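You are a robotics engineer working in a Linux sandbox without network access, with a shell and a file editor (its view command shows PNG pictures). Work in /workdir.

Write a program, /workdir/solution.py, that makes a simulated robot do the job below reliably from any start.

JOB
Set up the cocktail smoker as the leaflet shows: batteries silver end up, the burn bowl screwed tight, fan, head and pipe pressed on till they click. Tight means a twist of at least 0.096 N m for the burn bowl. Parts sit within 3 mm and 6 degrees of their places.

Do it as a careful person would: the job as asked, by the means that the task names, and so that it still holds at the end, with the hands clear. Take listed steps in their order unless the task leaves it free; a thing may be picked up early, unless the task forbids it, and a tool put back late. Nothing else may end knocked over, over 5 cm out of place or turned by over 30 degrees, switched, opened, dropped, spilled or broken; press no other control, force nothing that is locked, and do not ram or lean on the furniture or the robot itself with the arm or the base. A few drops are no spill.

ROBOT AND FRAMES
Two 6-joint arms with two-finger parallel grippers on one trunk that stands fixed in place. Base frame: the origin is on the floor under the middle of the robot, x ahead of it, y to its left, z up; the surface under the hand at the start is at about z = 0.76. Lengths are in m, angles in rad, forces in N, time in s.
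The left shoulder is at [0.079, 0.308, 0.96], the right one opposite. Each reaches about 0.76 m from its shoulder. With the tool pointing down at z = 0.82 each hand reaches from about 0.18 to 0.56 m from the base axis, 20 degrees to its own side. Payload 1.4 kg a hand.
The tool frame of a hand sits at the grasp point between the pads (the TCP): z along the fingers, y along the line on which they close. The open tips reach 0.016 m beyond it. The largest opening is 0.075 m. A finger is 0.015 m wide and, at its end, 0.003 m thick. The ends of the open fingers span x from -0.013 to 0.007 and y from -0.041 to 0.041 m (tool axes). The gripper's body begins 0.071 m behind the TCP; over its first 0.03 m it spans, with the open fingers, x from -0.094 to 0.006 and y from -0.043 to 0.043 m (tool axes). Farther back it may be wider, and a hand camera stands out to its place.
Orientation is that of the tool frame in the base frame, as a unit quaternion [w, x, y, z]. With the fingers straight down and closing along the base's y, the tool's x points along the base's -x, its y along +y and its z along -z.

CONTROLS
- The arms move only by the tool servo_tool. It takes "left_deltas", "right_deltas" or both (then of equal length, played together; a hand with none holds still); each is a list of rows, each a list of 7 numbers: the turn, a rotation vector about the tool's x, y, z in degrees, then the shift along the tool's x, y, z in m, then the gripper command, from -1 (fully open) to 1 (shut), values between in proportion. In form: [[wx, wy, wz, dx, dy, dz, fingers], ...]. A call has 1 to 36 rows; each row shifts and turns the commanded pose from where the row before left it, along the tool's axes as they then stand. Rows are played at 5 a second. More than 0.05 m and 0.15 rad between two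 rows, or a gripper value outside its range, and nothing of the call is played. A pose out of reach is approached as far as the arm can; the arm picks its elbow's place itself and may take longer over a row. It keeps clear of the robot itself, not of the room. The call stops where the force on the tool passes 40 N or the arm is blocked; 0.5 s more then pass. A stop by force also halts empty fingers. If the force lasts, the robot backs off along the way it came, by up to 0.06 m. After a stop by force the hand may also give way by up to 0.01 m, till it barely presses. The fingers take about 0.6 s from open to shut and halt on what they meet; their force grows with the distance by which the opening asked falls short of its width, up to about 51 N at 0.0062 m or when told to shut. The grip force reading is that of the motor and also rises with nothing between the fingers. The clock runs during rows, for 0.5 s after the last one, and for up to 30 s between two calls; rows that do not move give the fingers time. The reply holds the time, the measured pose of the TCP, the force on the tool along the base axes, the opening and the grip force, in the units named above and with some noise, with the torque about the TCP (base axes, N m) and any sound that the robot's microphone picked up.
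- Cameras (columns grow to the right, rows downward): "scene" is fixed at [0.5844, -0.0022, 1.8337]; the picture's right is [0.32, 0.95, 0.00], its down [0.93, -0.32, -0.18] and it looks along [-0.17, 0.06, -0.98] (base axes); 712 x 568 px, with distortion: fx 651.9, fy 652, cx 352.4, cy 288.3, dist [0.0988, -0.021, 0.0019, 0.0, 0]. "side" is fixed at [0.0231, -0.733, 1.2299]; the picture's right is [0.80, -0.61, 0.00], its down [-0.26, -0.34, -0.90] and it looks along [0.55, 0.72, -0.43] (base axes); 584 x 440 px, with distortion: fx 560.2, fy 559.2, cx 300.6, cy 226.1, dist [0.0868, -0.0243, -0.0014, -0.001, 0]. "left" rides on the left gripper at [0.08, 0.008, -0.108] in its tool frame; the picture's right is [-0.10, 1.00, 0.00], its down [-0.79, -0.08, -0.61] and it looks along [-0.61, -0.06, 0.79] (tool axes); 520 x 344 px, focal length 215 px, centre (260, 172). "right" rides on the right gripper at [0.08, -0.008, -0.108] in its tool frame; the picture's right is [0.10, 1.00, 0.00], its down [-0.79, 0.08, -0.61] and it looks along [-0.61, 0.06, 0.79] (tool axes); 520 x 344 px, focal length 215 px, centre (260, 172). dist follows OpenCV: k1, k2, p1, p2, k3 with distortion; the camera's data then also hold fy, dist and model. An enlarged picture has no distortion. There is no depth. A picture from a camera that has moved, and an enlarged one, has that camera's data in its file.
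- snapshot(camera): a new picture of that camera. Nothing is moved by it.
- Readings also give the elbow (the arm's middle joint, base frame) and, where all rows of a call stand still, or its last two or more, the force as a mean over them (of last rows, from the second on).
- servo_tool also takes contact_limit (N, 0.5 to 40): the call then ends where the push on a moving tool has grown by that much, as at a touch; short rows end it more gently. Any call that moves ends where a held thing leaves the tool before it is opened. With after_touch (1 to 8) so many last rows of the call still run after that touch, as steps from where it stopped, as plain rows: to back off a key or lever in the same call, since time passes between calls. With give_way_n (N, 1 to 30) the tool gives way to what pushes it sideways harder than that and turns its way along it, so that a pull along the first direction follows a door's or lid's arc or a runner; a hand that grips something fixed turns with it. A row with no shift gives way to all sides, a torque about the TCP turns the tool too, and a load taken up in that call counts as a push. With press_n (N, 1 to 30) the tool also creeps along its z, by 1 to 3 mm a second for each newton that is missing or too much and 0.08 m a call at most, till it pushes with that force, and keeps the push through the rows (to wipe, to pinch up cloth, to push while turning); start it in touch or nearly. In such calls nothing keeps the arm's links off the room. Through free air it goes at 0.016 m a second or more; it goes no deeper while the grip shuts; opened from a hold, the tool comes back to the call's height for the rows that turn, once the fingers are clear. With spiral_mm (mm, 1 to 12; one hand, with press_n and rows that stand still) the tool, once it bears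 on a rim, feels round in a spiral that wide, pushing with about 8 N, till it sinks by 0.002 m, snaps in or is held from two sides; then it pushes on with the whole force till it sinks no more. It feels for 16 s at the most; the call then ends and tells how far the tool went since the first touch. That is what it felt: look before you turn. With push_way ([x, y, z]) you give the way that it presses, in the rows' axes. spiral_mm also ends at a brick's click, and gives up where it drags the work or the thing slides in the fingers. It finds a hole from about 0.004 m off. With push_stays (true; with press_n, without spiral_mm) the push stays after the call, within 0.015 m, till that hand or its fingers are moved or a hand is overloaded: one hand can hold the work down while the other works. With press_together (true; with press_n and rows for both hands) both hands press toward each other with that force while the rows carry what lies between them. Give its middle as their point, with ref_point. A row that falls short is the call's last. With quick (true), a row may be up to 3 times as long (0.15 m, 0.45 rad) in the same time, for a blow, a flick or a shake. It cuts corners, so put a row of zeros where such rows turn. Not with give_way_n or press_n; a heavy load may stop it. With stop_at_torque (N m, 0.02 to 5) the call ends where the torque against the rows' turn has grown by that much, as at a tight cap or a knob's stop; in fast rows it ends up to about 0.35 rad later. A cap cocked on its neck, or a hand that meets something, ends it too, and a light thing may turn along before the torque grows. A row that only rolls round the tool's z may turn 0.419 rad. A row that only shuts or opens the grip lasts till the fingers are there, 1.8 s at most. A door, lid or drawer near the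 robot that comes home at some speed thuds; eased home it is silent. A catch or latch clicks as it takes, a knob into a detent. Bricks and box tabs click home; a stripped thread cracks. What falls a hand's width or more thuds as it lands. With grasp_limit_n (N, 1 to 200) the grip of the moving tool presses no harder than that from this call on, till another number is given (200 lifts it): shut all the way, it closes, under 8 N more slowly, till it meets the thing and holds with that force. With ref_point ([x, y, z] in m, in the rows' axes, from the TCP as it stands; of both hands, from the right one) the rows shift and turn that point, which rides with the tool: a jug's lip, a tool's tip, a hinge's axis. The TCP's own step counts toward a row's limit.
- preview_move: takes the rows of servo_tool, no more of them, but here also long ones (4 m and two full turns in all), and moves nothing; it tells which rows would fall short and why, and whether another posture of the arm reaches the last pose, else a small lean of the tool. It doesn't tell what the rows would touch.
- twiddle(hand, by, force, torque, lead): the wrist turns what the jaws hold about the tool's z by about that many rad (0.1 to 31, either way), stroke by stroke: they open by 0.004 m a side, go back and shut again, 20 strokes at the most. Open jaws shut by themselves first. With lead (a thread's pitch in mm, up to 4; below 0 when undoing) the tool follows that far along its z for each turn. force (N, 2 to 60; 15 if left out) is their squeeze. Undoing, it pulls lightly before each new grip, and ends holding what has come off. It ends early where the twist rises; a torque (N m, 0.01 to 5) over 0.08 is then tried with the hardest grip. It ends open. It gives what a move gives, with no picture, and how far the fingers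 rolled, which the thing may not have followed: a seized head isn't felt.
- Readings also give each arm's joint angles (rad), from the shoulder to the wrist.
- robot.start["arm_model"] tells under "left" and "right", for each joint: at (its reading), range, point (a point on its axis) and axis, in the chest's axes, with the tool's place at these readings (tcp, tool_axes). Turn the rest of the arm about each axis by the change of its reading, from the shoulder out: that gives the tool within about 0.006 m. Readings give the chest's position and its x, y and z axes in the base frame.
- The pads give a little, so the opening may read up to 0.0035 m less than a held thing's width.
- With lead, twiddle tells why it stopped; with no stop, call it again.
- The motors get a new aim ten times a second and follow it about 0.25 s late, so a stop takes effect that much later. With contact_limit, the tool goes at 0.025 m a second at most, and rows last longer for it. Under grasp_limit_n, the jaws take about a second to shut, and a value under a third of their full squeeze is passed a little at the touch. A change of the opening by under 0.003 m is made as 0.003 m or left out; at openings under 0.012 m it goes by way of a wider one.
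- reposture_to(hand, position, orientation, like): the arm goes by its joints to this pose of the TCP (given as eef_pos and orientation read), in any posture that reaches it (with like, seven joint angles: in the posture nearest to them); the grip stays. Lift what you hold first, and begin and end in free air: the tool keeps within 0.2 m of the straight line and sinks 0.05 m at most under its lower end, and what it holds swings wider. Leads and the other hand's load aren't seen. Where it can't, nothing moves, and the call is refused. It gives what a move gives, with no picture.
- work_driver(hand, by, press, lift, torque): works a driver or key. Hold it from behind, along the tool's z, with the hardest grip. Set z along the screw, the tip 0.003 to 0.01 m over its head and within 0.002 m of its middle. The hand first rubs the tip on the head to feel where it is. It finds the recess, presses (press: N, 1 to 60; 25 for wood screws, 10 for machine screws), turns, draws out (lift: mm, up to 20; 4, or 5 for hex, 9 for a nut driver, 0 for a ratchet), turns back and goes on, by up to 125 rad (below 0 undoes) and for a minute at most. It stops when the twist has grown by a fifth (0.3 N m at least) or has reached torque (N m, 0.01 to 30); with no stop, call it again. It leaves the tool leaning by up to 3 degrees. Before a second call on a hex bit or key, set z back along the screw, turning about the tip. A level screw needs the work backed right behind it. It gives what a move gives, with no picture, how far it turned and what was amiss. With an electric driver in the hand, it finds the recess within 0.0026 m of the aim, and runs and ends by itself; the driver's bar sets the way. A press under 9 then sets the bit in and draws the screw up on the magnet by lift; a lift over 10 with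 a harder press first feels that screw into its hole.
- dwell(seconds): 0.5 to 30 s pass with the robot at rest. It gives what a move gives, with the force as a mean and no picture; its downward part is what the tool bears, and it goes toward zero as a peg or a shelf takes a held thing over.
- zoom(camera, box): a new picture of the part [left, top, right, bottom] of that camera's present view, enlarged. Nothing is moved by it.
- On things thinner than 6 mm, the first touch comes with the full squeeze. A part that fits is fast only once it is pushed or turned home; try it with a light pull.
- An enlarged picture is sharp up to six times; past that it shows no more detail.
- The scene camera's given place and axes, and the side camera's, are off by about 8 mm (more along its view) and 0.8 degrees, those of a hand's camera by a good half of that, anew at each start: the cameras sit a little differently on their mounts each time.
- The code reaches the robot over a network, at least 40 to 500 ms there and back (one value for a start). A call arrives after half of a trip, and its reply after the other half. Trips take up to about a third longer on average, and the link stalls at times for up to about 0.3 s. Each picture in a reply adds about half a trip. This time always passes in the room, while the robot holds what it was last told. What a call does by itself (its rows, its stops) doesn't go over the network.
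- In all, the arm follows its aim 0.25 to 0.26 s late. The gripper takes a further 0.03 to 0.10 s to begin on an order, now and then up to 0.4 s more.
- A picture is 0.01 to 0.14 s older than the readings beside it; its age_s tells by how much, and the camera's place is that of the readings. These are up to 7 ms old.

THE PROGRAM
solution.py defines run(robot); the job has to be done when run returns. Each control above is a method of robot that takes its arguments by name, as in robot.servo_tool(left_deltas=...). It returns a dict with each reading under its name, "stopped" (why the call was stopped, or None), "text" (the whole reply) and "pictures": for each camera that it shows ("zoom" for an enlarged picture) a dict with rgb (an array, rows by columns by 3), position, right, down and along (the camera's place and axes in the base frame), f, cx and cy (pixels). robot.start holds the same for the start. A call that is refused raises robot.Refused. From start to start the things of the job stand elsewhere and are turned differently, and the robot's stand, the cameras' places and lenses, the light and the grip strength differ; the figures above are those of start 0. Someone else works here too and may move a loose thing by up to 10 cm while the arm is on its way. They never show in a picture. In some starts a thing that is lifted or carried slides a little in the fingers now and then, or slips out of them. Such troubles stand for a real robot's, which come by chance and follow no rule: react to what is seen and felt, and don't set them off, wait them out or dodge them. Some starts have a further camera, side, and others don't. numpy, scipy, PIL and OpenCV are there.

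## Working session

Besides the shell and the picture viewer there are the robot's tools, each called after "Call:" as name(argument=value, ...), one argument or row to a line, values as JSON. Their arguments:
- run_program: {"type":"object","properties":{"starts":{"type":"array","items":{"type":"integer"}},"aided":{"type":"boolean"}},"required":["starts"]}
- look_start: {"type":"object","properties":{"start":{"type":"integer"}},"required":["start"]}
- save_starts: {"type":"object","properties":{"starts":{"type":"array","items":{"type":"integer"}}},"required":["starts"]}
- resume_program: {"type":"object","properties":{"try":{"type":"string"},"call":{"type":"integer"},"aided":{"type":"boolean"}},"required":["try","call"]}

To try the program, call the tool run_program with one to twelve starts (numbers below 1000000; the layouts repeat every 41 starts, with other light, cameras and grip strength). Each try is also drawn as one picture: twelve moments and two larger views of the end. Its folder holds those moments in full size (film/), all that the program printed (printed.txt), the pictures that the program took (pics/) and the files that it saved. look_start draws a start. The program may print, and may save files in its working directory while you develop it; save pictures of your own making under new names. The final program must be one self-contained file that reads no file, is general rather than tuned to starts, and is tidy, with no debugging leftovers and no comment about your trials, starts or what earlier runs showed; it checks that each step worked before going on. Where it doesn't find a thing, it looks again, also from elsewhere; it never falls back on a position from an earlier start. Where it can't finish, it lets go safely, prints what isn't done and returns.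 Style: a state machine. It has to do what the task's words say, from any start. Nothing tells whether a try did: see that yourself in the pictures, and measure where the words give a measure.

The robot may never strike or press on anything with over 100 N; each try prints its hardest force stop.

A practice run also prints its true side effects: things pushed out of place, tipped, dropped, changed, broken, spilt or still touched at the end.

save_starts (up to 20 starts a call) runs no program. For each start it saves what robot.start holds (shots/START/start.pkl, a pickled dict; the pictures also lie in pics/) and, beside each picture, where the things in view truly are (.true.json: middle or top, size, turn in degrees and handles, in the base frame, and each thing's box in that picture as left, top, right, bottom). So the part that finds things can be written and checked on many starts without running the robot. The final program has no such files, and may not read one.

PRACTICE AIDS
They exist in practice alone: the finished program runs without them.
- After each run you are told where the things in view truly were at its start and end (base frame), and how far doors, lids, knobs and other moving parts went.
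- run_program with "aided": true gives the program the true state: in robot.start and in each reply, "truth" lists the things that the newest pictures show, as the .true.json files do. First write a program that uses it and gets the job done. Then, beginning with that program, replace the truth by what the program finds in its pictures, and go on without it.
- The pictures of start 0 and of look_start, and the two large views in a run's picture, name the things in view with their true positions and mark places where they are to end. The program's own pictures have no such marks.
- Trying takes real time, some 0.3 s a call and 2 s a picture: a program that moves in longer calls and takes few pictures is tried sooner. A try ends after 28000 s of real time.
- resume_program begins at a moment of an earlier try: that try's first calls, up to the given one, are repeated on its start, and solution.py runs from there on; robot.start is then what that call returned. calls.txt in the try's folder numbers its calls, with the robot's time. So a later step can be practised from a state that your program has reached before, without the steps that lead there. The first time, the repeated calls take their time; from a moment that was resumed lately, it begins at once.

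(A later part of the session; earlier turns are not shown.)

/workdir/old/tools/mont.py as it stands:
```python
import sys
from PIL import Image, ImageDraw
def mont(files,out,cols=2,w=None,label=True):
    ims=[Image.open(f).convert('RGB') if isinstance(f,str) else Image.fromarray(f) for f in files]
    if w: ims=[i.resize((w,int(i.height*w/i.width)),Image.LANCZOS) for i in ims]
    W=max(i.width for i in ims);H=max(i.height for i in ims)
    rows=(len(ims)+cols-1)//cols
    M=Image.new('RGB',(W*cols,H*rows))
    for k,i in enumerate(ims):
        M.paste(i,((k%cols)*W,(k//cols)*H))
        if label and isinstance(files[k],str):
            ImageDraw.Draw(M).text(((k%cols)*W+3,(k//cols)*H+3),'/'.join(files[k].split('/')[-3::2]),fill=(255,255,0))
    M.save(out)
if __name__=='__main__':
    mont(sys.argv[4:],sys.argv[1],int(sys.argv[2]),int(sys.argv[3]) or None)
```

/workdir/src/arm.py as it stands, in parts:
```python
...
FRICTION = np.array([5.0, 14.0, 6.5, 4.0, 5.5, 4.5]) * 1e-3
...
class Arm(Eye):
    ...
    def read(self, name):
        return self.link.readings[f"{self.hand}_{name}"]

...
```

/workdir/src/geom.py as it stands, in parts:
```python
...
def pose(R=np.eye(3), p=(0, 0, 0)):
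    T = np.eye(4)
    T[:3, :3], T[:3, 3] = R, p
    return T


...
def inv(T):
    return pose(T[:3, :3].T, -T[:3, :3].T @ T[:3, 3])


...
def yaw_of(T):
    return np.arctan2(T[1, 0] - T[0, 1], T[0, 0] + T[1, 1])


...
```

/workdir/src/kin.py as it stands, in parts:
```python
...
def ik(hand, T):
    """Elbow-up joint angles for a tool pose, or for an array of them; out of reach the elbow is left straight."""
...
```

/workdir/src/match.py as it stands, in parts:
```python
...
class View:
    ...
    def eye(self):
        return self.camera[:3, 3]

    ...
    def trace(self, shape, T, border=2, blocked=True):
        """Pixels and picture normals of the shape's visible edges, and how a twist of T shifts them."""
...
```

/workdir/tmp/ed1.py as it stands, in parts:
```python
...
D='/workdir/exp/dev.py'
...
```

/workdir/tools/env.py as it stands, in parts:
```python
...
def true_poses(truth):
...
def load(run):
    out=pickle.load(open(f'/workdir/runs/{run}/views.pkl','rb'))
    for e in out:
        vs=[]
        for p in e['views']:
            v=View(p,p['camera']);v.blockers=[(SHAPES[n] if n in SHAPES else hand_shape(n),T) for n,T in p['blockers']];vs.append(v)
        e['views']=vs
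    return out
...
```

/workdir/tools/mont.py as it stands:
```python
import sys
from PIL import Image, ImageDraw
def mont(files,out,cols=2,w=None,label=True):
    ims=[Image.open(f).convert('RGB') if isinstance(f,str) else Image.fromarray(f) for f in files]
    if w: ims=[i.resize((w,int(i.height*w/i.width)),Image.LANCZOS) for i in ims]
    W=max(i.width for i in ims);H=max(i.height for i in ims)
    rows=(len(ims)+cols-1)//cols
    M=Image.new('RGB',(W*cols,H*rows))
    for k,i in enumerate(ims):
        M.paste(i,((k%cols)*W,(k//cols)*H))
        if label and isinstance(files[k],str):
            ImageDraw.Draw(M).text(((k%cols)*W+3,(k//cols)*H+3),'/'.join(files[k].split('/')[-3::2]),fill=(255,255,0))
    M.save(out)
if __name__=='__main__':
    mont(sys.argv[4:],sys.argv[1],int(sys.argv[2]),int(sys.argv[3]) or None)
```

View /workdir/tmp/a.png

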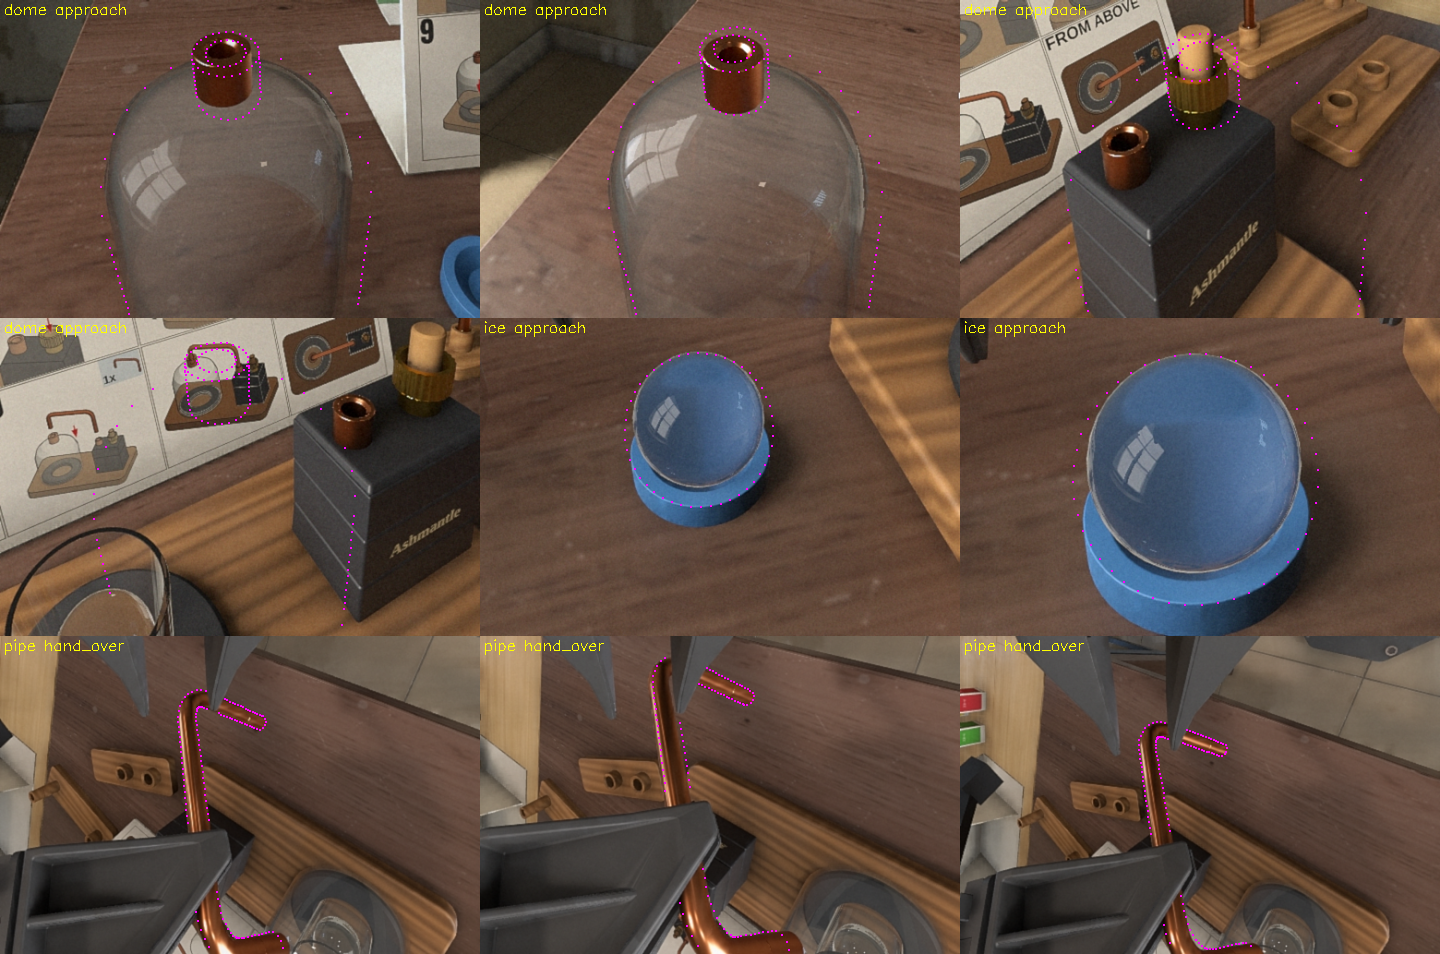

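View /workdir/tmp/b.png

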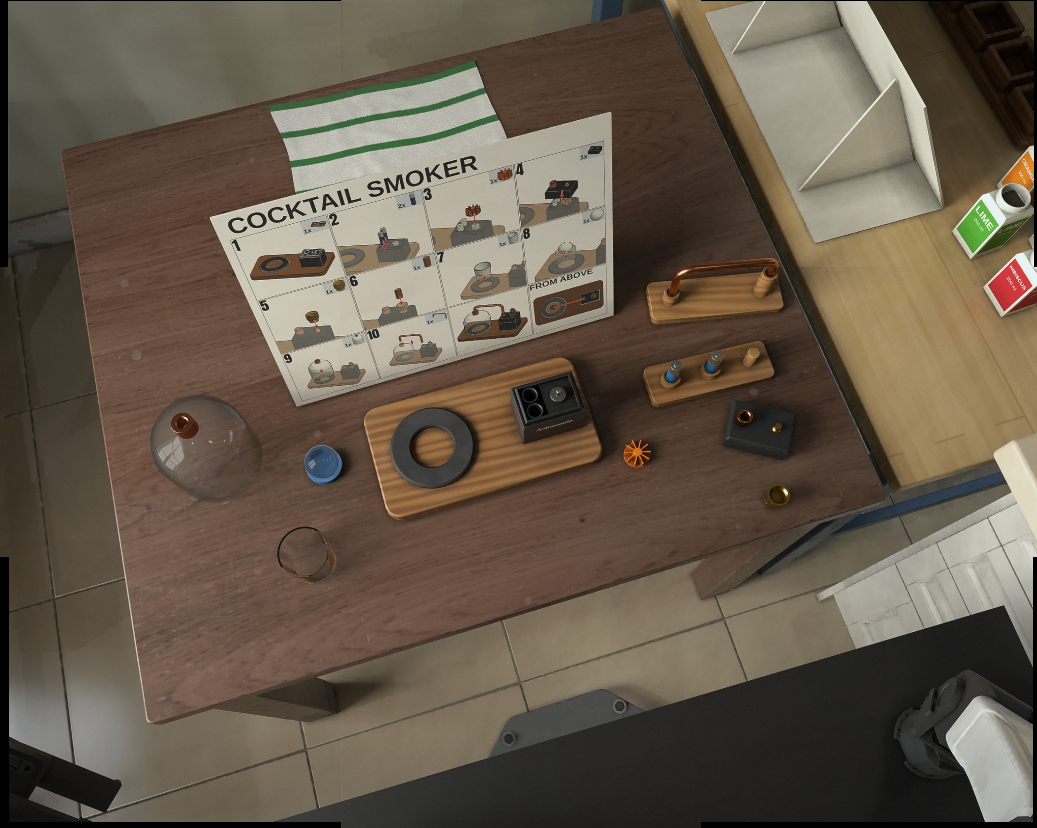

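```bash
cd /workdir && grep " left " runs/034_start19/trace.txt | awk '$1<=625' | sed -e 's/part \[[^]]*\]//' -e 's/M \[[^]]*\]//' | python -c "
import sys,re,numpy as np
F=np.array([5.0, 14.0, 6.5, 4.0, 5.5, 4.5])
for l in sys.stdin:
    a=[np.array(x.replace(',',' ').split(),float) for x in re.findall(r'\[([^]]*)\]',l)]
    print(' '.join(l.split()[:4]),'implied',(a[0]-a[1]*F).round().astype(int),'sag',a[2].astype(int),'F',a[3],l.split()[-1])
" | head -70; grep -n '!!' runs/034_start19/log.txt | grep -v torque | cut -c1-300
```

```text
12 calibrate left 16 implied [ -2   3 -12   7  10  -4] sag [0 0 0 0 0 0] F [-4.3  1.8 -1. ] 44.0
17 calibrate left 9 implied [-2  1 -8  2  0 -2] sag [0 0 0 0 0 0] F [0.  1.1 0.5] 44.0
22 calibrate left 14 implied [-1  1 -8  7 -4 -2] sag [0 0 0 0 0 0] F [-0.9 -0.2  0.5] 44.0
27 calibrate left 9 implied [-1  3 -4  1  4  0] sag [0 0 0 0 0 0] F [ 2.  -1.   0.3] 44.0
32 calibrate left 8 implied [-3  4 -4  1 -4 -4] sag [0 0 0 0 0 0] F [ 0.9 -1.6 -0.4] 44.0
37 calibrate left 16 implied [ 5 13 -4  4  2  2] sag [0 0 0 0 0 0] F [1.6 0.  1.2] 44.0
83 find left 10 implied [ 4 -2 -6 -3  2  2] sag [0 0 0 0 0 0] F [-1.4 -0.5 -1.3] 75.0
103 carry left 13 implied [-3 -6 -2 -1  0 -2] sag [0 0 0 0 0 0] F [0.  0.7 0.8] 75.0
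162 carry left 9 implied [  0   2 -12  14  -2  -6] sag [0 0 0 0 0 0] F [-1.2  0.8  0. ] 75.0
457 approach left 11 implied [ -1  14 -24  13   0  -8] sag [0 0 0 0 0 0] F [-0.5 -0.7  0.8] 75.0
459 approach left 5 implied [ -2  13 -16   9  -2 -10] sag [0 0 0 0 0 0] F [-0.8 -0.6  0.8] 75.0
461 grasp left 7 implied [ -2  11 -18  12  -2 -10] sag [0 0 0 0 0 0] F [-0.1 -0.1  0.2] 75.0
462 grasp left 11 implied [  0  10 -18  18  -2 -10] sag [0 0 0 0 0 0] F [-0.5 -0.3  0.5] 75.0
463 grasp left 5 implied [  0  13 -18  13  -2  -4] sag [ 0  3 -4  4 -1 -3] F [-1.4 -0.8  0.3] 75.0
464 grasp left 3 implied [  2   9 -16  14   2  -6] sag [ 0  3 -4  4 -1 -3] F [-0.1 -0.2  0. ] 55.3
465 grasp left 7 implied [  1  11 -22   7   0  -6] sag [ 0  3 -4  4 -1 -3] F [-2.   0.  -2.2] 55.3
467 carry left 15 implied [ -6  11 -24   8  -8  -8] sag [ 0  3 -4  4 -1 -3] F [ 2.5 -0.8 -0.2] 55.3
476 align left 5 implied [ -1   6 -18   7  -6  -6] sag [ 0  3 -4  4 -1 -3] F [-5.8  2.7 -2. ] 55.3
477 align left 11 implied [ -1   7 -38  24  -4  -4] sag [ 0  3 -4  4 -1 -3] F [-0.2 -0.8 -0.7] 55.3
478 align left 11 implied [  0  10 -36  17  -4  -2] sag [ -1   6 -14  14  -3  -3] F [ 0.7 -0.8  0.2] 55.3
479 align left 11 implied [  1   9 -34  12  -4   0] sag [  0   9 -25  16  -5  -3] F [-1.4  0.3 -1.1] 55.3
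480 align left 5 implied [  0  13 -26   7  -2 -10] sag [ 0  3 -4  4 -1 -3] F [ 3.4 -0.9 -1.6] 55.3
486 align left 5 implied [  1   3 -18  -2  -8  -6] sag [ 0  3 -4  4 -1 -3] F [-1.3 -0.3 -0.2] 55.3
487 align left 11 implied [  0   8 -36  19  -8  -4] sag [ 0  3 -4  4 -1 -3] F [ 2.3 -2.4 -0.6] 55.3
488 align left 11 implied [  1   8 -26  10 -10  -2] sag [  0   8 -14  14  -8  -4] F [-2.9  0.7 -0.8] 55.3
489 align left 11 implied [  0   7 -34  12  -8  -4] sag [  1   8 -24  10  -9  -1] F [-1.2  0.1 -1.5] 55.3
490 align left 5 implied [ -1   8 -24   7  -6  -4] sag [ 0  3 -4  4 -1 -3] F [-2.6  1.  -1.4] 55.3
496 align left 5 implied [  1   9 -26   3  -4  -2] sag [ 0  3 -4  4 -1 -3] F [-0.3 -0.7  0.2] 55.3
497 align left 11 implied [  1   4 -26   7  -4  -8] sag [ 0  3 -4  4 -1 -3] F [-2.6  0.8 -1. ] 55.3
498 align left 11 implied [ -1   5 -30  10  -4  -6] sag [  1   4 -14   6  -4  -7] F [-3.1  1.8 -2.2] 55.3
499 align left 11 implied [  2   8 -32  11  -2  -4] sag [ -1   4 -25  10  -5  -7] F [-3.   1.3 -0.9] 55.3
500 align left 11 implied [  0  11 -36  16  -4  -2] sag [  0   6 -29  10  -4  -5] F [ 2.9 -2.4 -1. ] 55.3
506 align left 11 implied [  0  14 -30  13  -6  -6] sag [  0   7 -31  12  -3  -4] F [ 0.   0.4 -0.2] 55.3
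507 align left 11 implied [ -1   8 -34  16  -6  -2] sag [  0  11 -30  12  -5  -5] F [ 1.2 -0.4  0.1] 55.3
508 align left 11 implied [ -1   4 -30   7  -6  -6] sag [  0  10 -32  14  -5  -4] F [-2.1  1.  -1.8] 55.3
509 align left 11 implied [  0   9 -32  13  -4  -2] sag [ -1   6 -31  10  -6  -6] F [ 0.4 -0.8 -0.6] 55.3
510 align left 11 implied [  1   8 -38  20  -4  -4] sag [ -1   7 -31  11  -6  -5] F [-3.7  2.4 -1.9] 55.3
516 insert left 10 implied [ -1  17 -24  22  -2  -4] sag [  0   7 -33  13  -5  -4] F [-0.9  0.8 -0.3] 55.3
517 release left 3 implied [ -2   6 -16  14  -6  -5] sag [ 0  3 -4  4 -1 -3] F [ 1.5 -1.6  0.2] 65.3
518 release left 8 implied [  0  18 -32  22  -5  -4] sag [ 0  3 -4  4 -1 -3] F [ 0.8 -0.5 -1. ] 65.3
519 check left 3 implied [  0  15 -16  11  -5  -4] sag [ 0  3 -4  4 -1 -3] F [-0.6  0.3 -0.7] 75.0
528 approach left 13 implied [  6  22 -28  16  -4  -6] sag [ 0  3 -4  4 -1 -3] F [ 0.7 -0.5  0.9] 58.0
530 approach left 5 implied [ -2  18 -24  11  -2  -6] sag [ 0  3 -4  4 -1 -3] F [0.5 0.2 1.4] 58.0
532 grasp left 8 implied [  0  16 -26  21  -2  -6] sag [ 0  3 -4  4 -1 -3] F [-0.6  0.2  0.7] 58.0
533 grasp left 11 implied [  0  14 -24  17   0 -10] sag [ 0  3 -4  4 -1 -3] F [-0.6 -0.5  0.6] 58.0
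534 grasp left 11 implied [ -2  18 -30  24   0  -6] sag [  0  11 -12  12   0  -8] F [-0.1  0.1  0. ] 58.0
535 grasp left 11 implied [  1  14 -26  23   4  -4] sag [ -1  16 -21  21   0  -6] F [-1.6  0.   1. ] 58.0
536 grasp left 11 implied [ -1  13 -30  23  -2  -6] sag [  0  15 -24  22   2  -5] F [-1.   0.4  1.1] 58.0
537 grasp left 11 implied [ -1  13 -26  21   0  -6] sag [ -1  14 -28  22   0  -6] F [0.8 0.5 1.5] 58.0
538 grasp left 5 implied [ -1  17 -26  19   0  -8] sag [ -1  14 -27  22   0  -6] F [ 0.  -0.3  0.3] 58.0
539 grasp left 3 implied [ -1  14 -26  20  -2  -8] sag [ -1  14 -27  22   0  -6] F [-0.1  0.4  0. ] 39.0
540 grasp left 8 implied [ -1  16 -28  20   0  -6] sag [ -1  14 -27  22   0  -6] F [-1.1  0.4 -2.2] 39.0
541 carry left 20 implied [ -6  17 -26  17  -6  -8] sag [ -1  14 -27  22   0  -6] F [1.6 0.1 0.9] 39.0
550 align left 6 implied [  0  13 -18   8  -6  -4] sag [ -1  14 -27  22   0  -6] F [-0.2 -1.4  0.9] 39.0
551 align left 11 implied [ -2  12 -30  18  -8  -6] sag [ -1  14 -27  22   0  -6] F [-1.4  1.2 -0.2] 39.0
552 align left 11 implied [ -2  13 -36  23 -10  -6] sag [ -2  13 -29  19  -5  -7] F [-1.9  0.6 -0.5] 39.0
553 align left 11 implied [  1  14 -34  18  -4  -8] sag [ -2  13 -32  21  -7  -7] F [-3.  1.  0.] 39.0
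554 align left 11 implied [  0  19 -38  24  -6  -6] sag [ -1  13 -32  20  -6  -7] F [-1.7 -0.4 -0.5] 39.0
560 align left 11 implied [ -2  18 -38  26  -8  -4] sag [ -1  15 -34  21  -6  -7] F [-1.6  1.1 -0.2] 39.0
566 insert left 8 implied [ -1  19 -34  19  -8  -4] sag [ -1  16 -35  22  -7  -6] F [-0.9  0.4  0. ] 39.0
567 release left 3 implied [ -2  16 -39  31  -5  -9] sag [ -1  14 -27  22   0  -6] F [ 0.9  0.8 -0.2] 44.0
568 release left 9 implied [ -2  14 -30  22  -1  -4] sag [ -1  14 -27  22   0  -6] F [ 0.1  0.5 -1.6] 44.0
569 check left 3 implied [ -2  20 -28  20  -1  -5] sag [ -1  14 -27  22   0  -6] F [ 1.2 -0.7 -0.4] 75.0
578 approach left 15 implied [  2  40 -64  38  -8 -10] sag [ -1  14 -27  22   0  -6] F [-6.5  0.3 -0.8] 42.0
580 approach left 5 implied [  0  27 -44  21  -8  -6] sag [ -1  14 -27  22   0  -6] F [-1.5 -0.5  0.3] 42.0
582 grasp left 6 implied [ -1  29 -40  21   0 -10] sag [ -1  14 -27  22   0  -6] F [0.2 0.6 0.3] 42.0
583 grasp left 11 implied [ -1  24 -42  26   4  -8] sag [ -1  14 -27  22   0  -6] F [-2.8 -0.2 -0.4] 42.0
584 grasp left 11 implied [  0  29 -48  32  -2  -8] sag [ -1  19 -34  24   2  -7] F [-0.1  0.6  1.2] 42.0
585 grasp left 11 implied [  1  30 -46  32   2  -2] sag [  0  23 -39  28   0  -8] F [-1.4 -0.4 -0.2] 42.0
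586 grasp left 5 implied [  0  25 -36  18  -2  -6] sag [  0  25 -41  29   1  -6] F [-0.5  0.2 -0.2] 42.0
108:   !! right None ['heard: snap']
137:   !! right None ['heard: snap']Exception ignored on flushing sys.stdout:
BrokenPipeError: [Errno 32] Broken pipe
```

```bash
cd /workdir && cat > tools/sag.py <<'E'
import sys,re,numpy as np,glob
F=np.array([5.0, 14.0, 6.5, 4.0, 5.5, 4.5])
d=glob.glob('/workdir/runs/'+sys.argv[1]+'*')[0]
for l in open(d+'/trace.txt'):
    if l.split()[2]!=sys.argv[2] or not int(sys.argv[3])<=int(l.split()[0])<=int(sys.argv[4]): continue
    l=re.sub(r'part \[[^]]*\]','',l)
    a=[np.array(x.replace(',',' ').split(),float) for x in re.findall(r'\[([^]]*)\]',l)]
    print(' '.join(l.split()[:4]),'implied',(a[0]-a[1]*F).round().astype(int),'sag',a[2].astype(int),'F',a[3],l.split()[-1])
E
python tools/sag.py 034_start19 left 586 670; cat src/kin.py
```

```text
586 grasp left 5 implied [  0  25 -36  18  -2  -6] sag [  0  25 -41  29   1  -6] F [-0.5  0.2 -0.2] 42.0
587 grasp left 3 implied [  0  23 -40  25  -2  -6] sag [  0  25 -41  29   1  -6] F [-1.1  1.5  1.5] 23.5
588 grasp left 8 implied [ -1  13 -46  -1  -2  -6] sag [  0  25 -41  29   1  -6] F [ 4.1  0.9 -1.7] 23.5
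589 carry left 25 implied [ -4   8 -32 -12  -2  -2] sag [  0  16 -45   5  -1  -6] F [-2.4  1.1 -2.7] 23.5
598 align left 11 implied [ -2   4 -18 -21   0   0] sag [  0  16 -45   5  -1  -6] F [ 0.3  0.5 -0.6] 23.5
599 align left 11 implied [ -3   2 -28  -9 -10  -6] sag [  0  16 -45   5  -1  -6] F [-1.   0.5 -1.3] 23.5
600 align left 11 implied [ -4   1 -28  -6 -12  -4] sag [ -1  11 -40   0  -5  -6] F [-0.2 -0.3 -0.8] 23.5
601 align left 11 implied [ -1   4 -32  -4  -6  -2] sag [ -2   7 -36  -2  -7  -5] F [-0.8 -0.1 -0.8] 23.5
607 align left 11 implied [ -4   2 -28  -5  -8  -6] sag [ -2   6 -35  -3  -7  -5] F [-0.2 -0.3 -1.1] 23.5
608 align left 11 implied [ -3   3 -30  -7 -10  -6] sag [ -2   5 -33  -3  -7  -5] F [-0.3 -0.1 -1.5] 23.5
614 insert left 10 implied [ -3  14 -20  13 -10  -6] sag [ -3   4 -32  -4  -8  -5] F [ 0.5 -0.3  2.2] 23.5
615 release left 3 implied [ -3  24 -28  17  -2  -3] sag [  0  25 -41  29   1  -6] F [-1.2  0.8 -0.4] 31.5
616 release left 7 implied [ -2  17 -24  17  -1  -5] sag [  0  25 -41  29   1  -6] F [ 0.2  0.2 -2.4] 31.5
617 check left 3 implied [ -1  17 -22  20  -1  -4] sag [  0  25 -41  29   1  -6] F [ 1.   0.4 -1.1] 75.0
640 hand_over left 21 implied [ 23  39 -28   9  14   6] sag [  0  25 -41  29   1  -6] F [ 0.6 -0.9  1.3] 75.0
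643 hand_over left 30 implied [-15 -18   0   4 -22 -12] sag [  0  25 -41  29   1  -6] F [ 1.  -0.5  1.8] 24.3
645 hand_over left 5 implied [ -9  -3  -2  12 -20  -2] sag [  0  25 -41  29   1  -6] F [-1.6 -2.  -0.4] 24.3
647 hand_over left 7 implied [-11 -16  -4  15 -26  -4] sag [  0  25 -41  29   1  -6] F [0.1 0.2 0.8] 24.3
648 hand_over left 11 implied [-12 -16  -4  17 -28  -2] sag [  0  25 -41  29   1  -6] F [-0.6 -0.1  1.1] 24.3
649 hand_over left 11 implied [ -9 -12  -4  19 -18   0] sag [-11  14 -31  18 -10  -2] F [ 0.4 -0.6  1.3] 24.3
650 hand_over left 11 implied [ -9 -12  -6  20 -18   2] sag [ -9   4 -20  19 -18   0] F [0.  0.1 0.9] 24.3
651 hand_over left 4 implied [-11 -16 -14  19 -20   0] sag [  0  25 -41  29   1  -6] F [-0.7  2.7 -0.3] 24.3
652 hand_over left 8 implied [-13  -8   4  14 -20  -8] sag [  0  25 -41  29   1  -6] F [ 0.8 -1.2 -1.1] 24.3
654 hand_over left 38 implied [ 25  39 -26   7  22  16] sag [  0  25 -41  29   1  -6] F [0.3 0.6 0.6] 24.3
656 hand_over left 31 implied [-18 -18   2   0 -22 -14] sag [  0  25 -41  29   1  -6] F [ 0.  -1.3  1.1] 24.3
658 hand_over left 4 implied [-10 -12  -2  14 -26 -10] sag [  0  25 -41  29   1  -6] F [-0.8  1.3 -0.5] 24.3
660 hand_over left 7 implied [ -7 -12  -4  15 -22  -4] sag [  0  25 -41  29   1  -6] F [-0.7  0.2  0.6] 24.3
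661 hand_over left 11 implied [-10 -16  -2  14 -22  -8] sag [  0  25 -41  29   1  -6] F [-0.4  0.8  1.2] 24.3
662 hand_over left 11 implied [ -9 -13  -2   8 -24 -10] sag [ -9  14 -31  18 -10  -8] F [-0.7 -0.6  0.5] 24.3
663 hand_over left 11 implied [-10 -14  -2  11 -20  -4] sag [ -9   4 -20   9 -21  -9] F [ 0.1 -0.4  1.2] 24.3
664 hand_over left 5 implied [ -5  -1  -8  12 -18  -8] sag [  0  25 -41  29   1  -6] F [ 0.3 -0.3 -0.6] 24.3
665 hand_over left 8 implied [-10  -3  -2  14 -12  -8] sag [  0  25 -41  29   1  -6] F [ 0.5 -0.2 -1.7] 24.3
667 hand_over left 37 implied [ 25  35 -24   7  20  12] sag [  0  25 -41  29   1  -6] F [0.6 0.9 0.8] 24.3
669 hand_over left 31 implied [-12 -14   6  -4 -12 -12] sag [  0  25 -41  29   1  -6] F [-0.1 -0.3  1.5] 24.3


# ---------------------------------------------------------------- kinematics

FLIP = np.diag([-1.0, 1.0, -1.0])
UPPER, FORE, FORE_BEND = 0.264, np.hypot(0.245, 0.06), np.arctan2(0.06, 0.245)
WRIST, HAND = 0.074, np.array([0.044, 0.0, 0.1663])
Q_MIN = np.array([-2.583, -1.536, FORE_BEND, -1.536, 0.035, -2.059])
Q_MAX = np.array([3.019, 2.059, 3.054, 1.536, 3.107, 2.059])


def shoulder(hand):
    return np.array([0.06, 0.3 * SIDE[hand], 0.96])


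def bearing(hand, point):
    d = point - shoulder(hand)
    return np.arctan2(d[1], d[0])


def chain(hand, q):
    """Tool pose, and the point and axis of each joint, at joint angles q."""
    s = SIDE[hand]
    R1 = rz(-s * q[0])
    p2 = shoulder(hand) + R1 @ [0.02, 0, 0]
    R2 = R1 @ ry(q[1])
    p3 = p2 + R2 @ [0, 0, UPPER]
    R3 = R2 @ ry(q[2] - np.pi / 2)
    p4 = p3 + R3 @ [0.245, 0, 0.06]
    R4 = R3 @ ry(q[3] - np.pi / 2)
    p5 = p4 + R4 @ [0, 0, -WRIST]
    R5 = R4 @ rx(s * (q[4] - np.pi / 2))
    R = R5 @ rz(s * q[5]) @ FLIP
    points = np.array([shoulder(hand), p2, p3, p4, p5, p5])
    axes = np.array([-s * UP, R1[:, 1], R1[:, 1], R1[:, 1], s * R4[:, 0], s * R5[:, 2]])
    return pose(R, p5 + R @ HAND), points, axes


def fk(hand, q):
    return chain(hand, q)[0]


def jacobian(hand, q):
    T, points, axes = chain(hand, q)
    return np.vstack([np.cross(axes, T[:3, 3] - points).T, axes.T])


def ik(hand, T):
    """Elbow-up joint angles for a tool pose, or for an array of them; out of reach the elbow is left straight."""
    s, R = SIDE[hand], T[..., :3, :3]
    x, y, z = (T[..., :3, 3] - R @ HAND - shoulder(hand)).T
    swing, M = np.arctan2(y, x), (R @ FLIP).T
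    ahead, aside = np.cos(swing) * M[:, 0] + np.sin(swing) * M[:, 1], np.cos(swing) * M[:, 1] - np.sin(swing) * M[:, 0]
    pitch, roll = np.arctan2(ahead[2], M[2, 2]), np.arctan2(aside[0], aside[1])
    lean = -np.arcsin(np.clip(aside[2], -1, 1))
    r, z = np.hypot(x, y) - 0.02 + WRIST * np.sin(pitch), z + WRIST * np.cos(pitch)
    bend = np.arccos(np.clip((r * r + z * z - UPPER ** 2 - FORE ** 2) / (2 * UPPER * FORE), -1, 1))
    q2 = np.arctan2(r, z) - np.arctan2(FORE * np.sin(bend), UPPER + FORE * np.cos(bend))
    q3 = bend + FORE_BEND
    return np.array([-s * swing, q2, q3, pitch + np.pi - q2 - q3, np.pi / 2 + s * lean, s * roll]).T


def tool_axes(heading, tilt):
    """Fingers down, leaning forward by tilt in the direction heading, closing level across it."""
    return rz(heading) @ ry(-tilt) @ FLIP
```

```bash
cd /workdir && cat > tmp/q2.py <<'E'
exec(open('/workdir/tools/env.py').read())
import glob
def rp(R,h):
    w,x,y,z=R[h+'_orientation'];return pose(Rotation.from_quat([x,y,z,w]).as_matrix(),R[h+'_eef_pos'])
for run in sys.argv[1:]:
    cks=sorted(glob.glob(f'runs/{run}/ck_*.pkl'),key=lambda f:int(f.split('_')[-1][:-4]));D=np.eye(4);print(run)
    n=0
    for f in cks:
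        c=pickle.load(open(f,'rb'));a=c['arms']['left'];M=rp(c['readings'],'left')
        if c['job']['todo'][:1]==['pellet'] and c['state']=='approach': D=M@inv(a['command'])
        if len(c['job']['todo'])>6: continue
        n+=1
        if n>16: break
        g=lambda C:((ik('left',C)-ik('left',M)-a['way']*FRICTION)*1e3).round().astype(int)
        print(c['calls'],c['state'],c['job']['todo'][:1],g(a['command']),g(D@a['command']))
E
python tmp/q2.py 034_start19 034_start16 033_start12
```

```text
034_start19
306 approach ['bowl'] [  1   2 -13  14  -3  -5] [  1   2 -13  14  -3  -5]
315 carry ['bowl'] [  1   2 -13  14  -3  -5] [  1   2 -13  14  -3  -5]
398 check ['bowl'] [ -3   1 -11  13  -6  -6] [ -3   1 -11  13  -6  -6]
407 approach ['pellet'] [ -3   1 -11  13  -6  -6] [  5 -14   6  -4   6   5]
416 carry ['pellet'] [ -3   1 -11  13  -6  -6] [  5 -14   6  -4   6   5]
442 press ['pellet'] [ -3   1 -11  13  -6  -6] [  5 -14   6  -4   6   5]
447 check ['pellet'] [ -3   1 -11  13  -6  -6] [  5 -14   6  -4   6   5]
456 approach ['glass'] [ -3   1 -11  13  -6  -6] [  5 -14   6  -4   6   5]
465 carry ['glass'] [  1  11 -21   7   0  -6] [  4  -6  -1 -10   3   2]
518 check ['glass'] [  0  18 -32  22  -5  -4] [ 3 -2 -6  3  4  2]
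527 approach ['ice'] [  0  15 -16  11  -5  -4] [ 3 -5 10 -8  3  2]
540 carry ['ice'] [ -1  16 -28  21   0  -6] [-2 -4 -2  1  0  0]
568 check ['ice'] [ -2  14 -31  22  -1  -5] [ 2 -9  0  1  7  2]
577 approach ['dome'] [ -2  21 -28  20  -1  -5] [ 1 -2  3 -2  7  2]
588 carry ['dome'] [ -1  13 -46  -1  -2  -6] [ -2 -20   4 -31   1  -2]
616 check ['dome'] [ -2  17 -24  17  -1  -5] [ 2  0 -4  1 10 -1]
034_start16
307 approach ['bowl'] [ 1 -6 -3  0  1 -2] [ 1 -6 -3  0  1 -2]
316 carry ['bowl'] [ 1 -6 -3  0  1 -2] [ 1 -6 -3  0  1 -2]
401 check ['bowl'] [-1 -5 -5  3  0 -1] [-1 -5 -5  3  0 -1]
410 approach ['pellet'] [-1 -5 -5  3  0 -1] [  5 -14   7  -4   6   5]
420 carry ['pellet'] [-1 -7 -2 -1  0 -2] [  5 -16  10  -8   5   4]
448 press ['pellet'] [-1 -6 -2 -1  0 -3] [  5 -16  10  -7   5   2]
453 check ['pellet'] [-1 -6 -2  0  1 -1] [  5 -16   9  -7   6   5]
462 approach ['glass'] [-1 -5 -5  3  0 -3] [  5 -14   7  -4   5   2]
473 carry ['glass'] [ -3   4 -23   4  -5  -6] [ 1 -8 -7 -5 -2 -3]
502 check ['glass'] [ -2   6 -13   6  -1  -3] [ 2 -9 11 -7  3  0]
511 approach ['ice'] [ -2   7 -14   6  -1  -3] [ 2 -8 10 -6  3  0]
520 carry ['ice'] [ -7   9 -11   0  -4  -8] [-4 -1  2 -7 -3 -6]
550 check ['ice'] [ -3   6 -11   3  -4  -3] [ 1 -7  8 -7  0  0]
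559 approach ['dome'] [ -3   6 -11   3  -4  -3] [ 2 -7  8 -7  0  0]
568 carry ['dome'] [ -1   3 -30  -6  -2  -3] [  0 -13  -8 -17  -1  -1]
588 check ['dome'] [ -2   8 -14   4  -4  -3] [ 2 -5  4 -5  0  0]
033_start12
320 approach ['bowl'] [-4 -5 -2 -3 -4  0] [-4 -5 -2 -3 -4  0]
329 carry ['bowl'] [-4 -5 -2 -3 -4  0] [-4 -5 -2 -3 -4  0]
419 check ['bowl'] [ 0 -5 -2 -4 -2  1] [ 0 -5 -2 -4 -2  1]
428 approach ['pellet'] [ 0 -5 -2 -4 -2  1] [ -5 -14  -7   4   5   4]
437 carry ['pellet'] [ 0 -5 -2 -4 -2  1] [ -5 -14  -7   4   5   4]
465 press ['pellet'] [ 0 -5 -2 -4 -2  1] [ -5 -14  -7   4   5   4]
470 check ['pellet'] [ 0 -5 -2 -4 -2  1] [ -5 -14  -7   4   5   4]
479 approach ['glass'] [ 0 -5 -2 -4 -2  1] [ -5 -14  -7   4   5   4]
491 carry ['glass'] [ 3 10 -7 -4 -2 -8] [-5 -2 -8  4  1 -4]
532 check ['glass'] [ 7  3  4 -5 -4 -4] [-2 -5  2  0  1 -2]
541 approach ['ice'] [  8   3  12 -12  -2  -4] [-1 -5 10 -7  3 -1]
550 carry ['ice'] [ 9 19 -5 -7 -3 -7] [-1  4 -4  0 -2 -5]
581 check ['ice'] [ 6 10 -6  1 -5 -2] [-3  2 -9  7  0  1]
590 approach ['dome'] [ 6  9 -5  1 -5 -3] [-2  2 -8  6  0 -1]
601 carry ['dome'] [ 13  -3  -8 -11  -1   0] [  3 -14  -6  -7   0   2]
630 check ['dome'] [ 9  7  0 -4 -3 -3] [ 1  0 -4  2  2  0]
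```

```bash
cd /workdir && cat src/shape.py | sed -n 1,207p; ls runs shots; ls -la tmp/ov.pkl
```

```text
# ---------------------------------------------------------------- edge models, built in millimetres

PLAIN, WARM, BLUE, GREY = (0, 0, 0), (1, 0, -1), (-1, 0, 1), (-1, -0.3, 0.3)
GOLD, LIGHT, SHADE = (0.4, 0.6, -1), (1, 0.5, -0.5), (-1, -0.8, -0.6)


def circle(r, count):
    """Points and outward normals round a circle."""
    a = (np.arange(count) + 0.5) / count * 2 * np.pi
    out = np.c_[np.cos(a), np.sin(a), 0 * a]
    return r * out, out


def oblong(a, b, corner, count):
    """Points and outward normals round a rectangle of half sides a, b; count per side and per corner."""
    points, normals = [], []
    for k, (u, v, n) in enumerate([(a, b, count[1]), (b, a, count[0])] * 2):
        along = ((np.arange(n) + 0.5) / n * 2 - 1) * (v - corner)
        arc = circle(1, 4 * count[2])[1][:count[2]]
        at = np.vstack([np.c_[np.full(n, u), along, np.zeros(n)], [u - corner, v - corner, 0] + corner * arc])
        points.append(at @ rz(k * np.pi / 2).T)
        normals.append(np.vstack([np.tile([1.0, 0, 0], (n, 1)), arc]) @ rz(k * np.pi / 2).T)
    return np.vstack(points), np.vstack(normals)


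def corners(*values):
    return np.array(list(product(*values)), float)


def hull(points):
    """Face planes, in metres, of the convex solid round points in millimetres."""
    return np.unique(np.round(ConvexHull(np.asarray(points) * MM).equations, 6), axis=0)


class Shape:
    """The edges that a camera can see of a thing, and the convex solids that make up its bulk.

    An edge's tint is the mix of log red, green and blue that is higher on its inner side than on its outer.
    """

    def __init__(self):
        self.edges, self.opaque, self.bulk, self.members = [], [], [], [self]

    def crease(self, points, outer, inner, mode, tint=PLAIN, fillet=0.0):
        """Edge between two faces. It counts where "any" face shows, "both" do, or one alone ("outline")."""
        outer, inner = (np.broadcast_to(unit(face), points.shape) for face in (outer, inner))
        tangent, middle = unit(np.cross(outer, inner)), outer + inner
        core = points - fillet * middle / (1 + dots(outer, inner))[:, None]

        def seen(eye):
            ray = unit(eye - points)
            a, b = dots(outer, ray), dots(inner, ray)
            normal, outline = unit(np.cross(tangent, ray)), a * b < 0
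            normal *= np.sign(dots(normal, np.where(outline[:, None], middle, outer - inner)))[:, None]
            shows = {"any": np.maximum(a, b) > 0.03, "both": np.minimum(a, b) > 0.05, "outline": outline}[mode]
            return core + fillet * np.where(outline[:, None], normal, unit(middle)), normal, shows

        self.edges.append((seen, tint))

    def rim(self, loop, at, slopes, mode, tint=PLAIN, fillet=0.0):
        """Level edge along a loop; slopes are its faces' normals, in degrees above the outward level."""
        points, out = loop
        self.crease(points + at, *(np.cos(s) * out + np.sin(s) * UP for s in np.radians(slopes)), mode, tint, fillet)

    def uprights(self, x, a, b, heights, tint, fillet=0.0):
        for sx, sy in product((1, -1), repeat=2):
            self.crease(corners([x + sx * a], [sy * b], heights), [sx, 0, 0], [0, sy, 0], "outline", tint, fillet)

    def wire(self, points, tangent, outward, tint=PLAIN):
        """Edge that is always part of the outline."""
        def seen(eye):
            normal = unit(np.cross(tangent, eye - points))
            return points, normal * np.sign(normal @ outward)[:, None], np.ones(len(points), bool)

        self.edges.append((seen, tint))

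    def lathe(self, x, r, z, tint=PLAIN, slope=0.0):
        """Outline of a turned surface about the upright at x, with radii r at heights z."""
        r, z, slope = (np.tile(v, 2) for v in np.broadcast_arrays(r, z, slope))
        side = np.repeat([1, -1], len(z) // 2)

        def seen(eye):
            c = (r - np.tan(slope) * (eye[2] - z)) / max(np.hypot(eye[0] - x, eye[1]), 1e-9)
            a = np.arctan2(eye[1], eye[0] - x) + side * np.arccos(np.clip(c, -1, 1))
            normal = np.c_[np.cos(a) * np.cos(slope), np.sin(a) * np.cos(slope), np.sin(slope)]
            return np.c_[x + r * np.cos(a), r * np.sin(a), z], normal, np.abs(c) < 0.97

        self.edges.append((seen, tint))

    def tube(self, line, r, count, tint):
        """Round tube along a polyline in the plane of x and z."""
        for a, b in zip(line, line[1:]):
            ring = circle(r, 8)[0] @ [[0, 1, 0], np.cross(unit(b - a), [0, 1, 0]), UP]
            self.solid(np.vstack([a + ring, b + ring]))
        length = np.r_[0, np.cumsum(np.linalg.norm(np.diff(line, axis=0), axis=1))]
        centre = np.array([np.interp(np.linspace(1, length[-1] - 1, count), length, v) for v in line.T]).T
        centre, tangent = np.tile(centre, (2, 1)), np.tile(unit(np.gradient(centre, axis=0)), (2, 1))
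        side = np.repeat([1, -1], count)[:, None]

        def seen(eye):
            ray = eye - centre
            across = ray - tangent * dots(ray, tangent)[:, None]
            c = np.minimum(r / np.linalg.norm(across, axis=1), 1)[:, None]
            normal = unit(across) * c + unit(np.cross(tangent, across)) * side * np.sqrt(1 - c * c)
            return centre + r * normal, normal, np.abs(dots(unit(ray), tangent)) < 0.93

        self.edges.append((seen, tint))

    def ball(self, centre, r, count):
        def seen(eye):
            w = unit(eye - centre)
            u = unit(np.cross(w, [0.3, 0.5, 0.1]))
            c = r / np.linalg.norm(eye - centre)
            normal = circle(1, count)[0] @ [u, np.cross(w, u), w] * np.sqrt(1 - c * c) + c * w
            return centre + r * normal, normal, np.ones(count, bool)

        self.edges.append((seen, PLAIN))
        self.solid(centre + r * np.vstack([circle(np.cos(a), 12)[0] + np.sin(a) * UP for a in np.linspace(-1.4, 1.4, 7)]))

    def solid(self, points, clear=False):
        """Convex bulk round the points; it hides what lies behind it unless it is clear."""
        self.bulk.append(np.asarray(points, float))
        if not clear:
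            self.opaque.append(hull(points))

    def prism(self, points, at, z0, z1, clear=False):
        self.solid(np.vstack([points + [*at, z0], points + [*at, z1]]), clear)

    def plate(self, a, b, corner, height, fillet, count):
        """Wooden plate with round corners."""
        loop = oblong(a, b, corner, count)
        self.rim(loop, (0, 0, height), (0, 90), "outline", WARM, fillet)
        self.rim(loop, (0, 0, 0), (0, -90), "outline", WARM, fillet)
        self.prism(oblong(a - 1, b - 1, corner, (2, 2, 2))[0], (0, 0), 2, height - 1.5)

    def boss(self, x, r, z0, z1, tint, count=28):
        """Upright cylinder that stands on a face."""
        self.lathe(x, r, np.linspace(z0 + 1, z1 - 1, 10), tint)
        self.rim(circle(r, count), (x, 0, z1), (0, 90), "outline", tint)
        self.rim(circle(r, count), (x, 0, z1), (0, 90), "both")
        self.rim(circle(r, count), (x, 0, z0), (0, 90), "both", tint)
        self.prism(circle(r, 16)[0], (x, 0), z0, z1)

    @staticmethod
    def joined(members):
        """One shape made of several, each given with its pose."""
        whole = Shape()
        for shape, T in members:
            at = pose(T[:3, :3], T[:3, 3] / MM)

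            def carry(seen, at=at):
                def carried(eye):
                    points, normals, shows = seen(apply(inv(at), eye))
                    return apply(at, points), normals @ at[:3, :3].T, shows
                return carried

            whole.edges += [(carry(seen), tint) for seen, tint in shape.edges]
            whole.opaque += [planes @ inv(T) for planes in shape.opaque]
            whole.bulk += [apply(at, points) for points in shape.bulk]
            whole.members.append(shape)
        return whole

    @cached_property
    def points(self):
        """Corners of the bulk in metres."""
        return np.vstack(self.bulk) * MM

    @cached_property
    def box(self):
        return np.array([self.points.min(0), self.points.max(0)])

    @cached_property
    def middle(self):
        return self.box.mean(0)

    @cached_property
    def hulls(self):
        return [hull(points) for points in self.bulk]

    def distance(self, points, most):
        """How near the points come to the bulk, up to most."""
        points = points[np.maximum(self.box[0] - points, points - self.box[1]).max(1) < most]
        if len(points):
            most = min(most, *((points @ planes[:, :3].T + planes[:, 3]).max(1).min() for planes in self.hulls))
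        return most

    def hides(self, eye, points, margin):
        """Which of the points lie behind a solid, other than one that houses the eye."""
        hidden = np.zeros(len(points), bool)
        for planes in self.opaque:
            start = planes[:, :3] @ eye + planes[:, 3] - margin
            if start.max() < 0.015:
                continue
            rate = (points - eye) @ planes[:, :3].T
            t = -start / np.where(np.abs(rate) < 1e-12, 1e-12, rate)
            hidden |= np.where(rate < 0, t, 0).max(1) < np.where(rate >= 0, t, 1).min(1).clip(None, 1)
        return hidden

    def outline(self, eye):
        """Edge points in metres, their normals across the line of sight, whether each shows, and their tints."""
        parts = [seen(eye / MM) for seen, _ in self.edges]
        points, normals, shows = (np.concatenate(x) for x in zip(*parts))
        shows[shows] = ~self.hides(eye, points[shows] * MM, -0.4 * MM)
        tints = np.repeat([tint for _, tint in self.edges], [len(part[0]) for part in parts], axis=0)
        return points * MM, normals, shows, tints
runs:
001_start0
003_start0
004_start0
004_start3
004_start7
005_start0
006_start0
006_start2
006_start5
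006_start9
007_start0
007_start1
007_start10
007_start11
007_start2
007_start3
007_start4
007_start5
007_start6
007_start7
007_start8
007_start9
008_start0
009_start0
010_start0
010_start2
011_start2
012_start0
013_start0
013_start3
014_start0
015_start0
015_start2
016_start2
017_start2
018_start1
019_start1
020_start1
021_start1
022_start3
023_start4
024_start4
025_start4
025_start5
026_start6
026_start7
026_start8
027_start6
028_start6
029_start9
030_start9
031_start10
031_start11
031_start5
032_start10
033_start12
033_start13
033_start14
033_start15
034_start13
034_start16
034_start17
034_start18
034_start19

shots:
0
1
10
11
2
3
4
5
6
7
8
9
-rw-r--r-- 1 agent agent 155890767 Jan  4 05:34 tmp/ov.pkl
```

```bash
cd /workdir && cat > tmp/q3.py <<'E'
exec(open('/workdir/tools/env.py').read())
import glob
for s in range(12):
    f=glob.glob(f'shots/{s}/**/*scene*.true.json',recursive=True)
    t=json.load(open(f[0]));t=t if isinstance(t,list) else t.get('things',t)
    P=true_poses(t);print(s,{n:round(np.degrees(yaw_of(P[n]))) for n in('pipe','board','rack','head') if n in P})
out=[]
for d in sorted(glob.glob('runs/0[1-9]*')):
    if not os.path.exists(d+'/views.pkl'): continue
    try: L=pickle.load(open(d+'/views.pkl','rb'))
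    except Exception as e: print(d,e);continue
    got=[];seen=False
    for e in L:
        if e['tag']=='pipe approach' and not seen: got.append(e)
        elif e['tag'].startswith('pipe'): seen=True
    for e in got[:4]: e['run']=d[5:];out.append(e)
    print(d,len(got),[round(np.degrees(yaw_of(e['fits'][0][1]))) for e in got[:4]],[round(e['fits'][0][1][2,3],3) for e in got[:4]])
pickle.dump(out,open('tmp/pipes.pkl','wb'))
E
python tmp/q3.py
```

```text
0 {'pipe': 72, 'board': -94, 'rack': -90, 'head': -96}
1 {'pipe': 81, 'board': -93, 'rack': -99, 'head': -122}
2 {'pipe': 88, 'board': -85, 'rack': -74, 'head': -61}
3 {'pipe': 101, 'board': -95, 'rack': -80, 'head': -93}
4 {'pipe': 86, 'board': -89, 'rack': -87, 'head': -87}
5 {'pipe': 53, 'board': -96, 'rack': -99, 'head': -107}
6 {'pipe': 101, 'board': -92, 'rack': -104, 'head': -88}
7 {'pipe': 110, 'board': -84, 'rack': -81, 'head': -87}
8 {'pipe': 70, 'board': -86, 'rack': -61, 'head': -95}
9 {'pipe': 102, 'board': -89, 'rack': -110, 'head': -114}
10 {'pipe': 91, 'board': -85, 'rack': -114, 'head': -125}
11 {'pipe': 77, 'board': -94, 'rack': -85, 'head': -87}
runs/011_start2 0 [] []
runs/012_start0 0 [] []
runs/014_start0 0 [] []
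runs/015_start0 0 [] []
runs/015_start2 0 [] []
runs/016_start2 0 [] []
runs/017_start2 0 [] []
runs/018_start1 0 [] []
runs/019_start1 0 [] []
runs/020_start1 0 [] []
runs/021_start1 0 [] []
runs/022_start3 2 [106, 105] [np.float64(0.769), np.float64(0.769)]
runs/023_start4 2 [85, 86] [np.float64(0.772), np.float64(0.768)]
runs/025_start4 2 [85, 86] [np.float64(0.77), np.float64(0.769)]
runs/025_start5 2 [53, 53] [np.float64(0.768), np.float64(0.772)]
runs/026_start6 5 [101, 101, -24, 87] [np.float64(0.77), np.float64(0.769), np.float64(0.76), np.float64(0.797)]
runs/026_start7 2 [109, 109] [np.float64(0.768), np.float64(0.767)]
runs/026_start8 2 [69, 69] [np.float64(0.772), np.float64(0.776)]
runs/027_start6 18 [-166, -165, -170, -168] [np.float64(0.766), np.float64(0.77), np.float64(0.771), np.float64(0.765)]
runs/028_start6 2 [-167, -171] [np.float64(0.765), np.float64(0.765)]
runs/029_start9 3 [101, 100, 5] [np.float64(0.768), np.float64(0.768), np.float64(0.764)]
runs/031_start10 2 [90, 90] [np.float64(0.77), np.float64(0.77)]
runs/031_start11 2 [76, 77] [np.float64(0.77), np.float64(0.766)]
runs/031_start5 2 [54, 54] [np.float64(0.77), np.float64(0.767)]
runs/032_start10 0 [] []
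runs/033_start12 2 [83, 83] [np.float64(0.77), np.float64(0.769)]
runs/033_start13 0 [] []
runs/033_start14 2 [101, 102] [np.float64(0.77), np.float64(0.77)]
runs/033_start15 2 [96, 96] [np.float64(0.767), np.float64(0.767)]
runs/034_start13 2 [-94, -93] [np.float64(0.766), np.float64(0.765)]
runs/034_start16 2 [78, 81] [np.float64(0.77), np.float64(0.769)]
runs/034_start17 2 [-91, -90] [np.float64(0.768), np.float64(0.77)]
runs/034_start18 0 [] []
runs/034_start19 4 [-110, 72, 70, 72] [np.float64(0.771), np.float64(0.77), np.float64(0.771), np.float64(0.769)]
```

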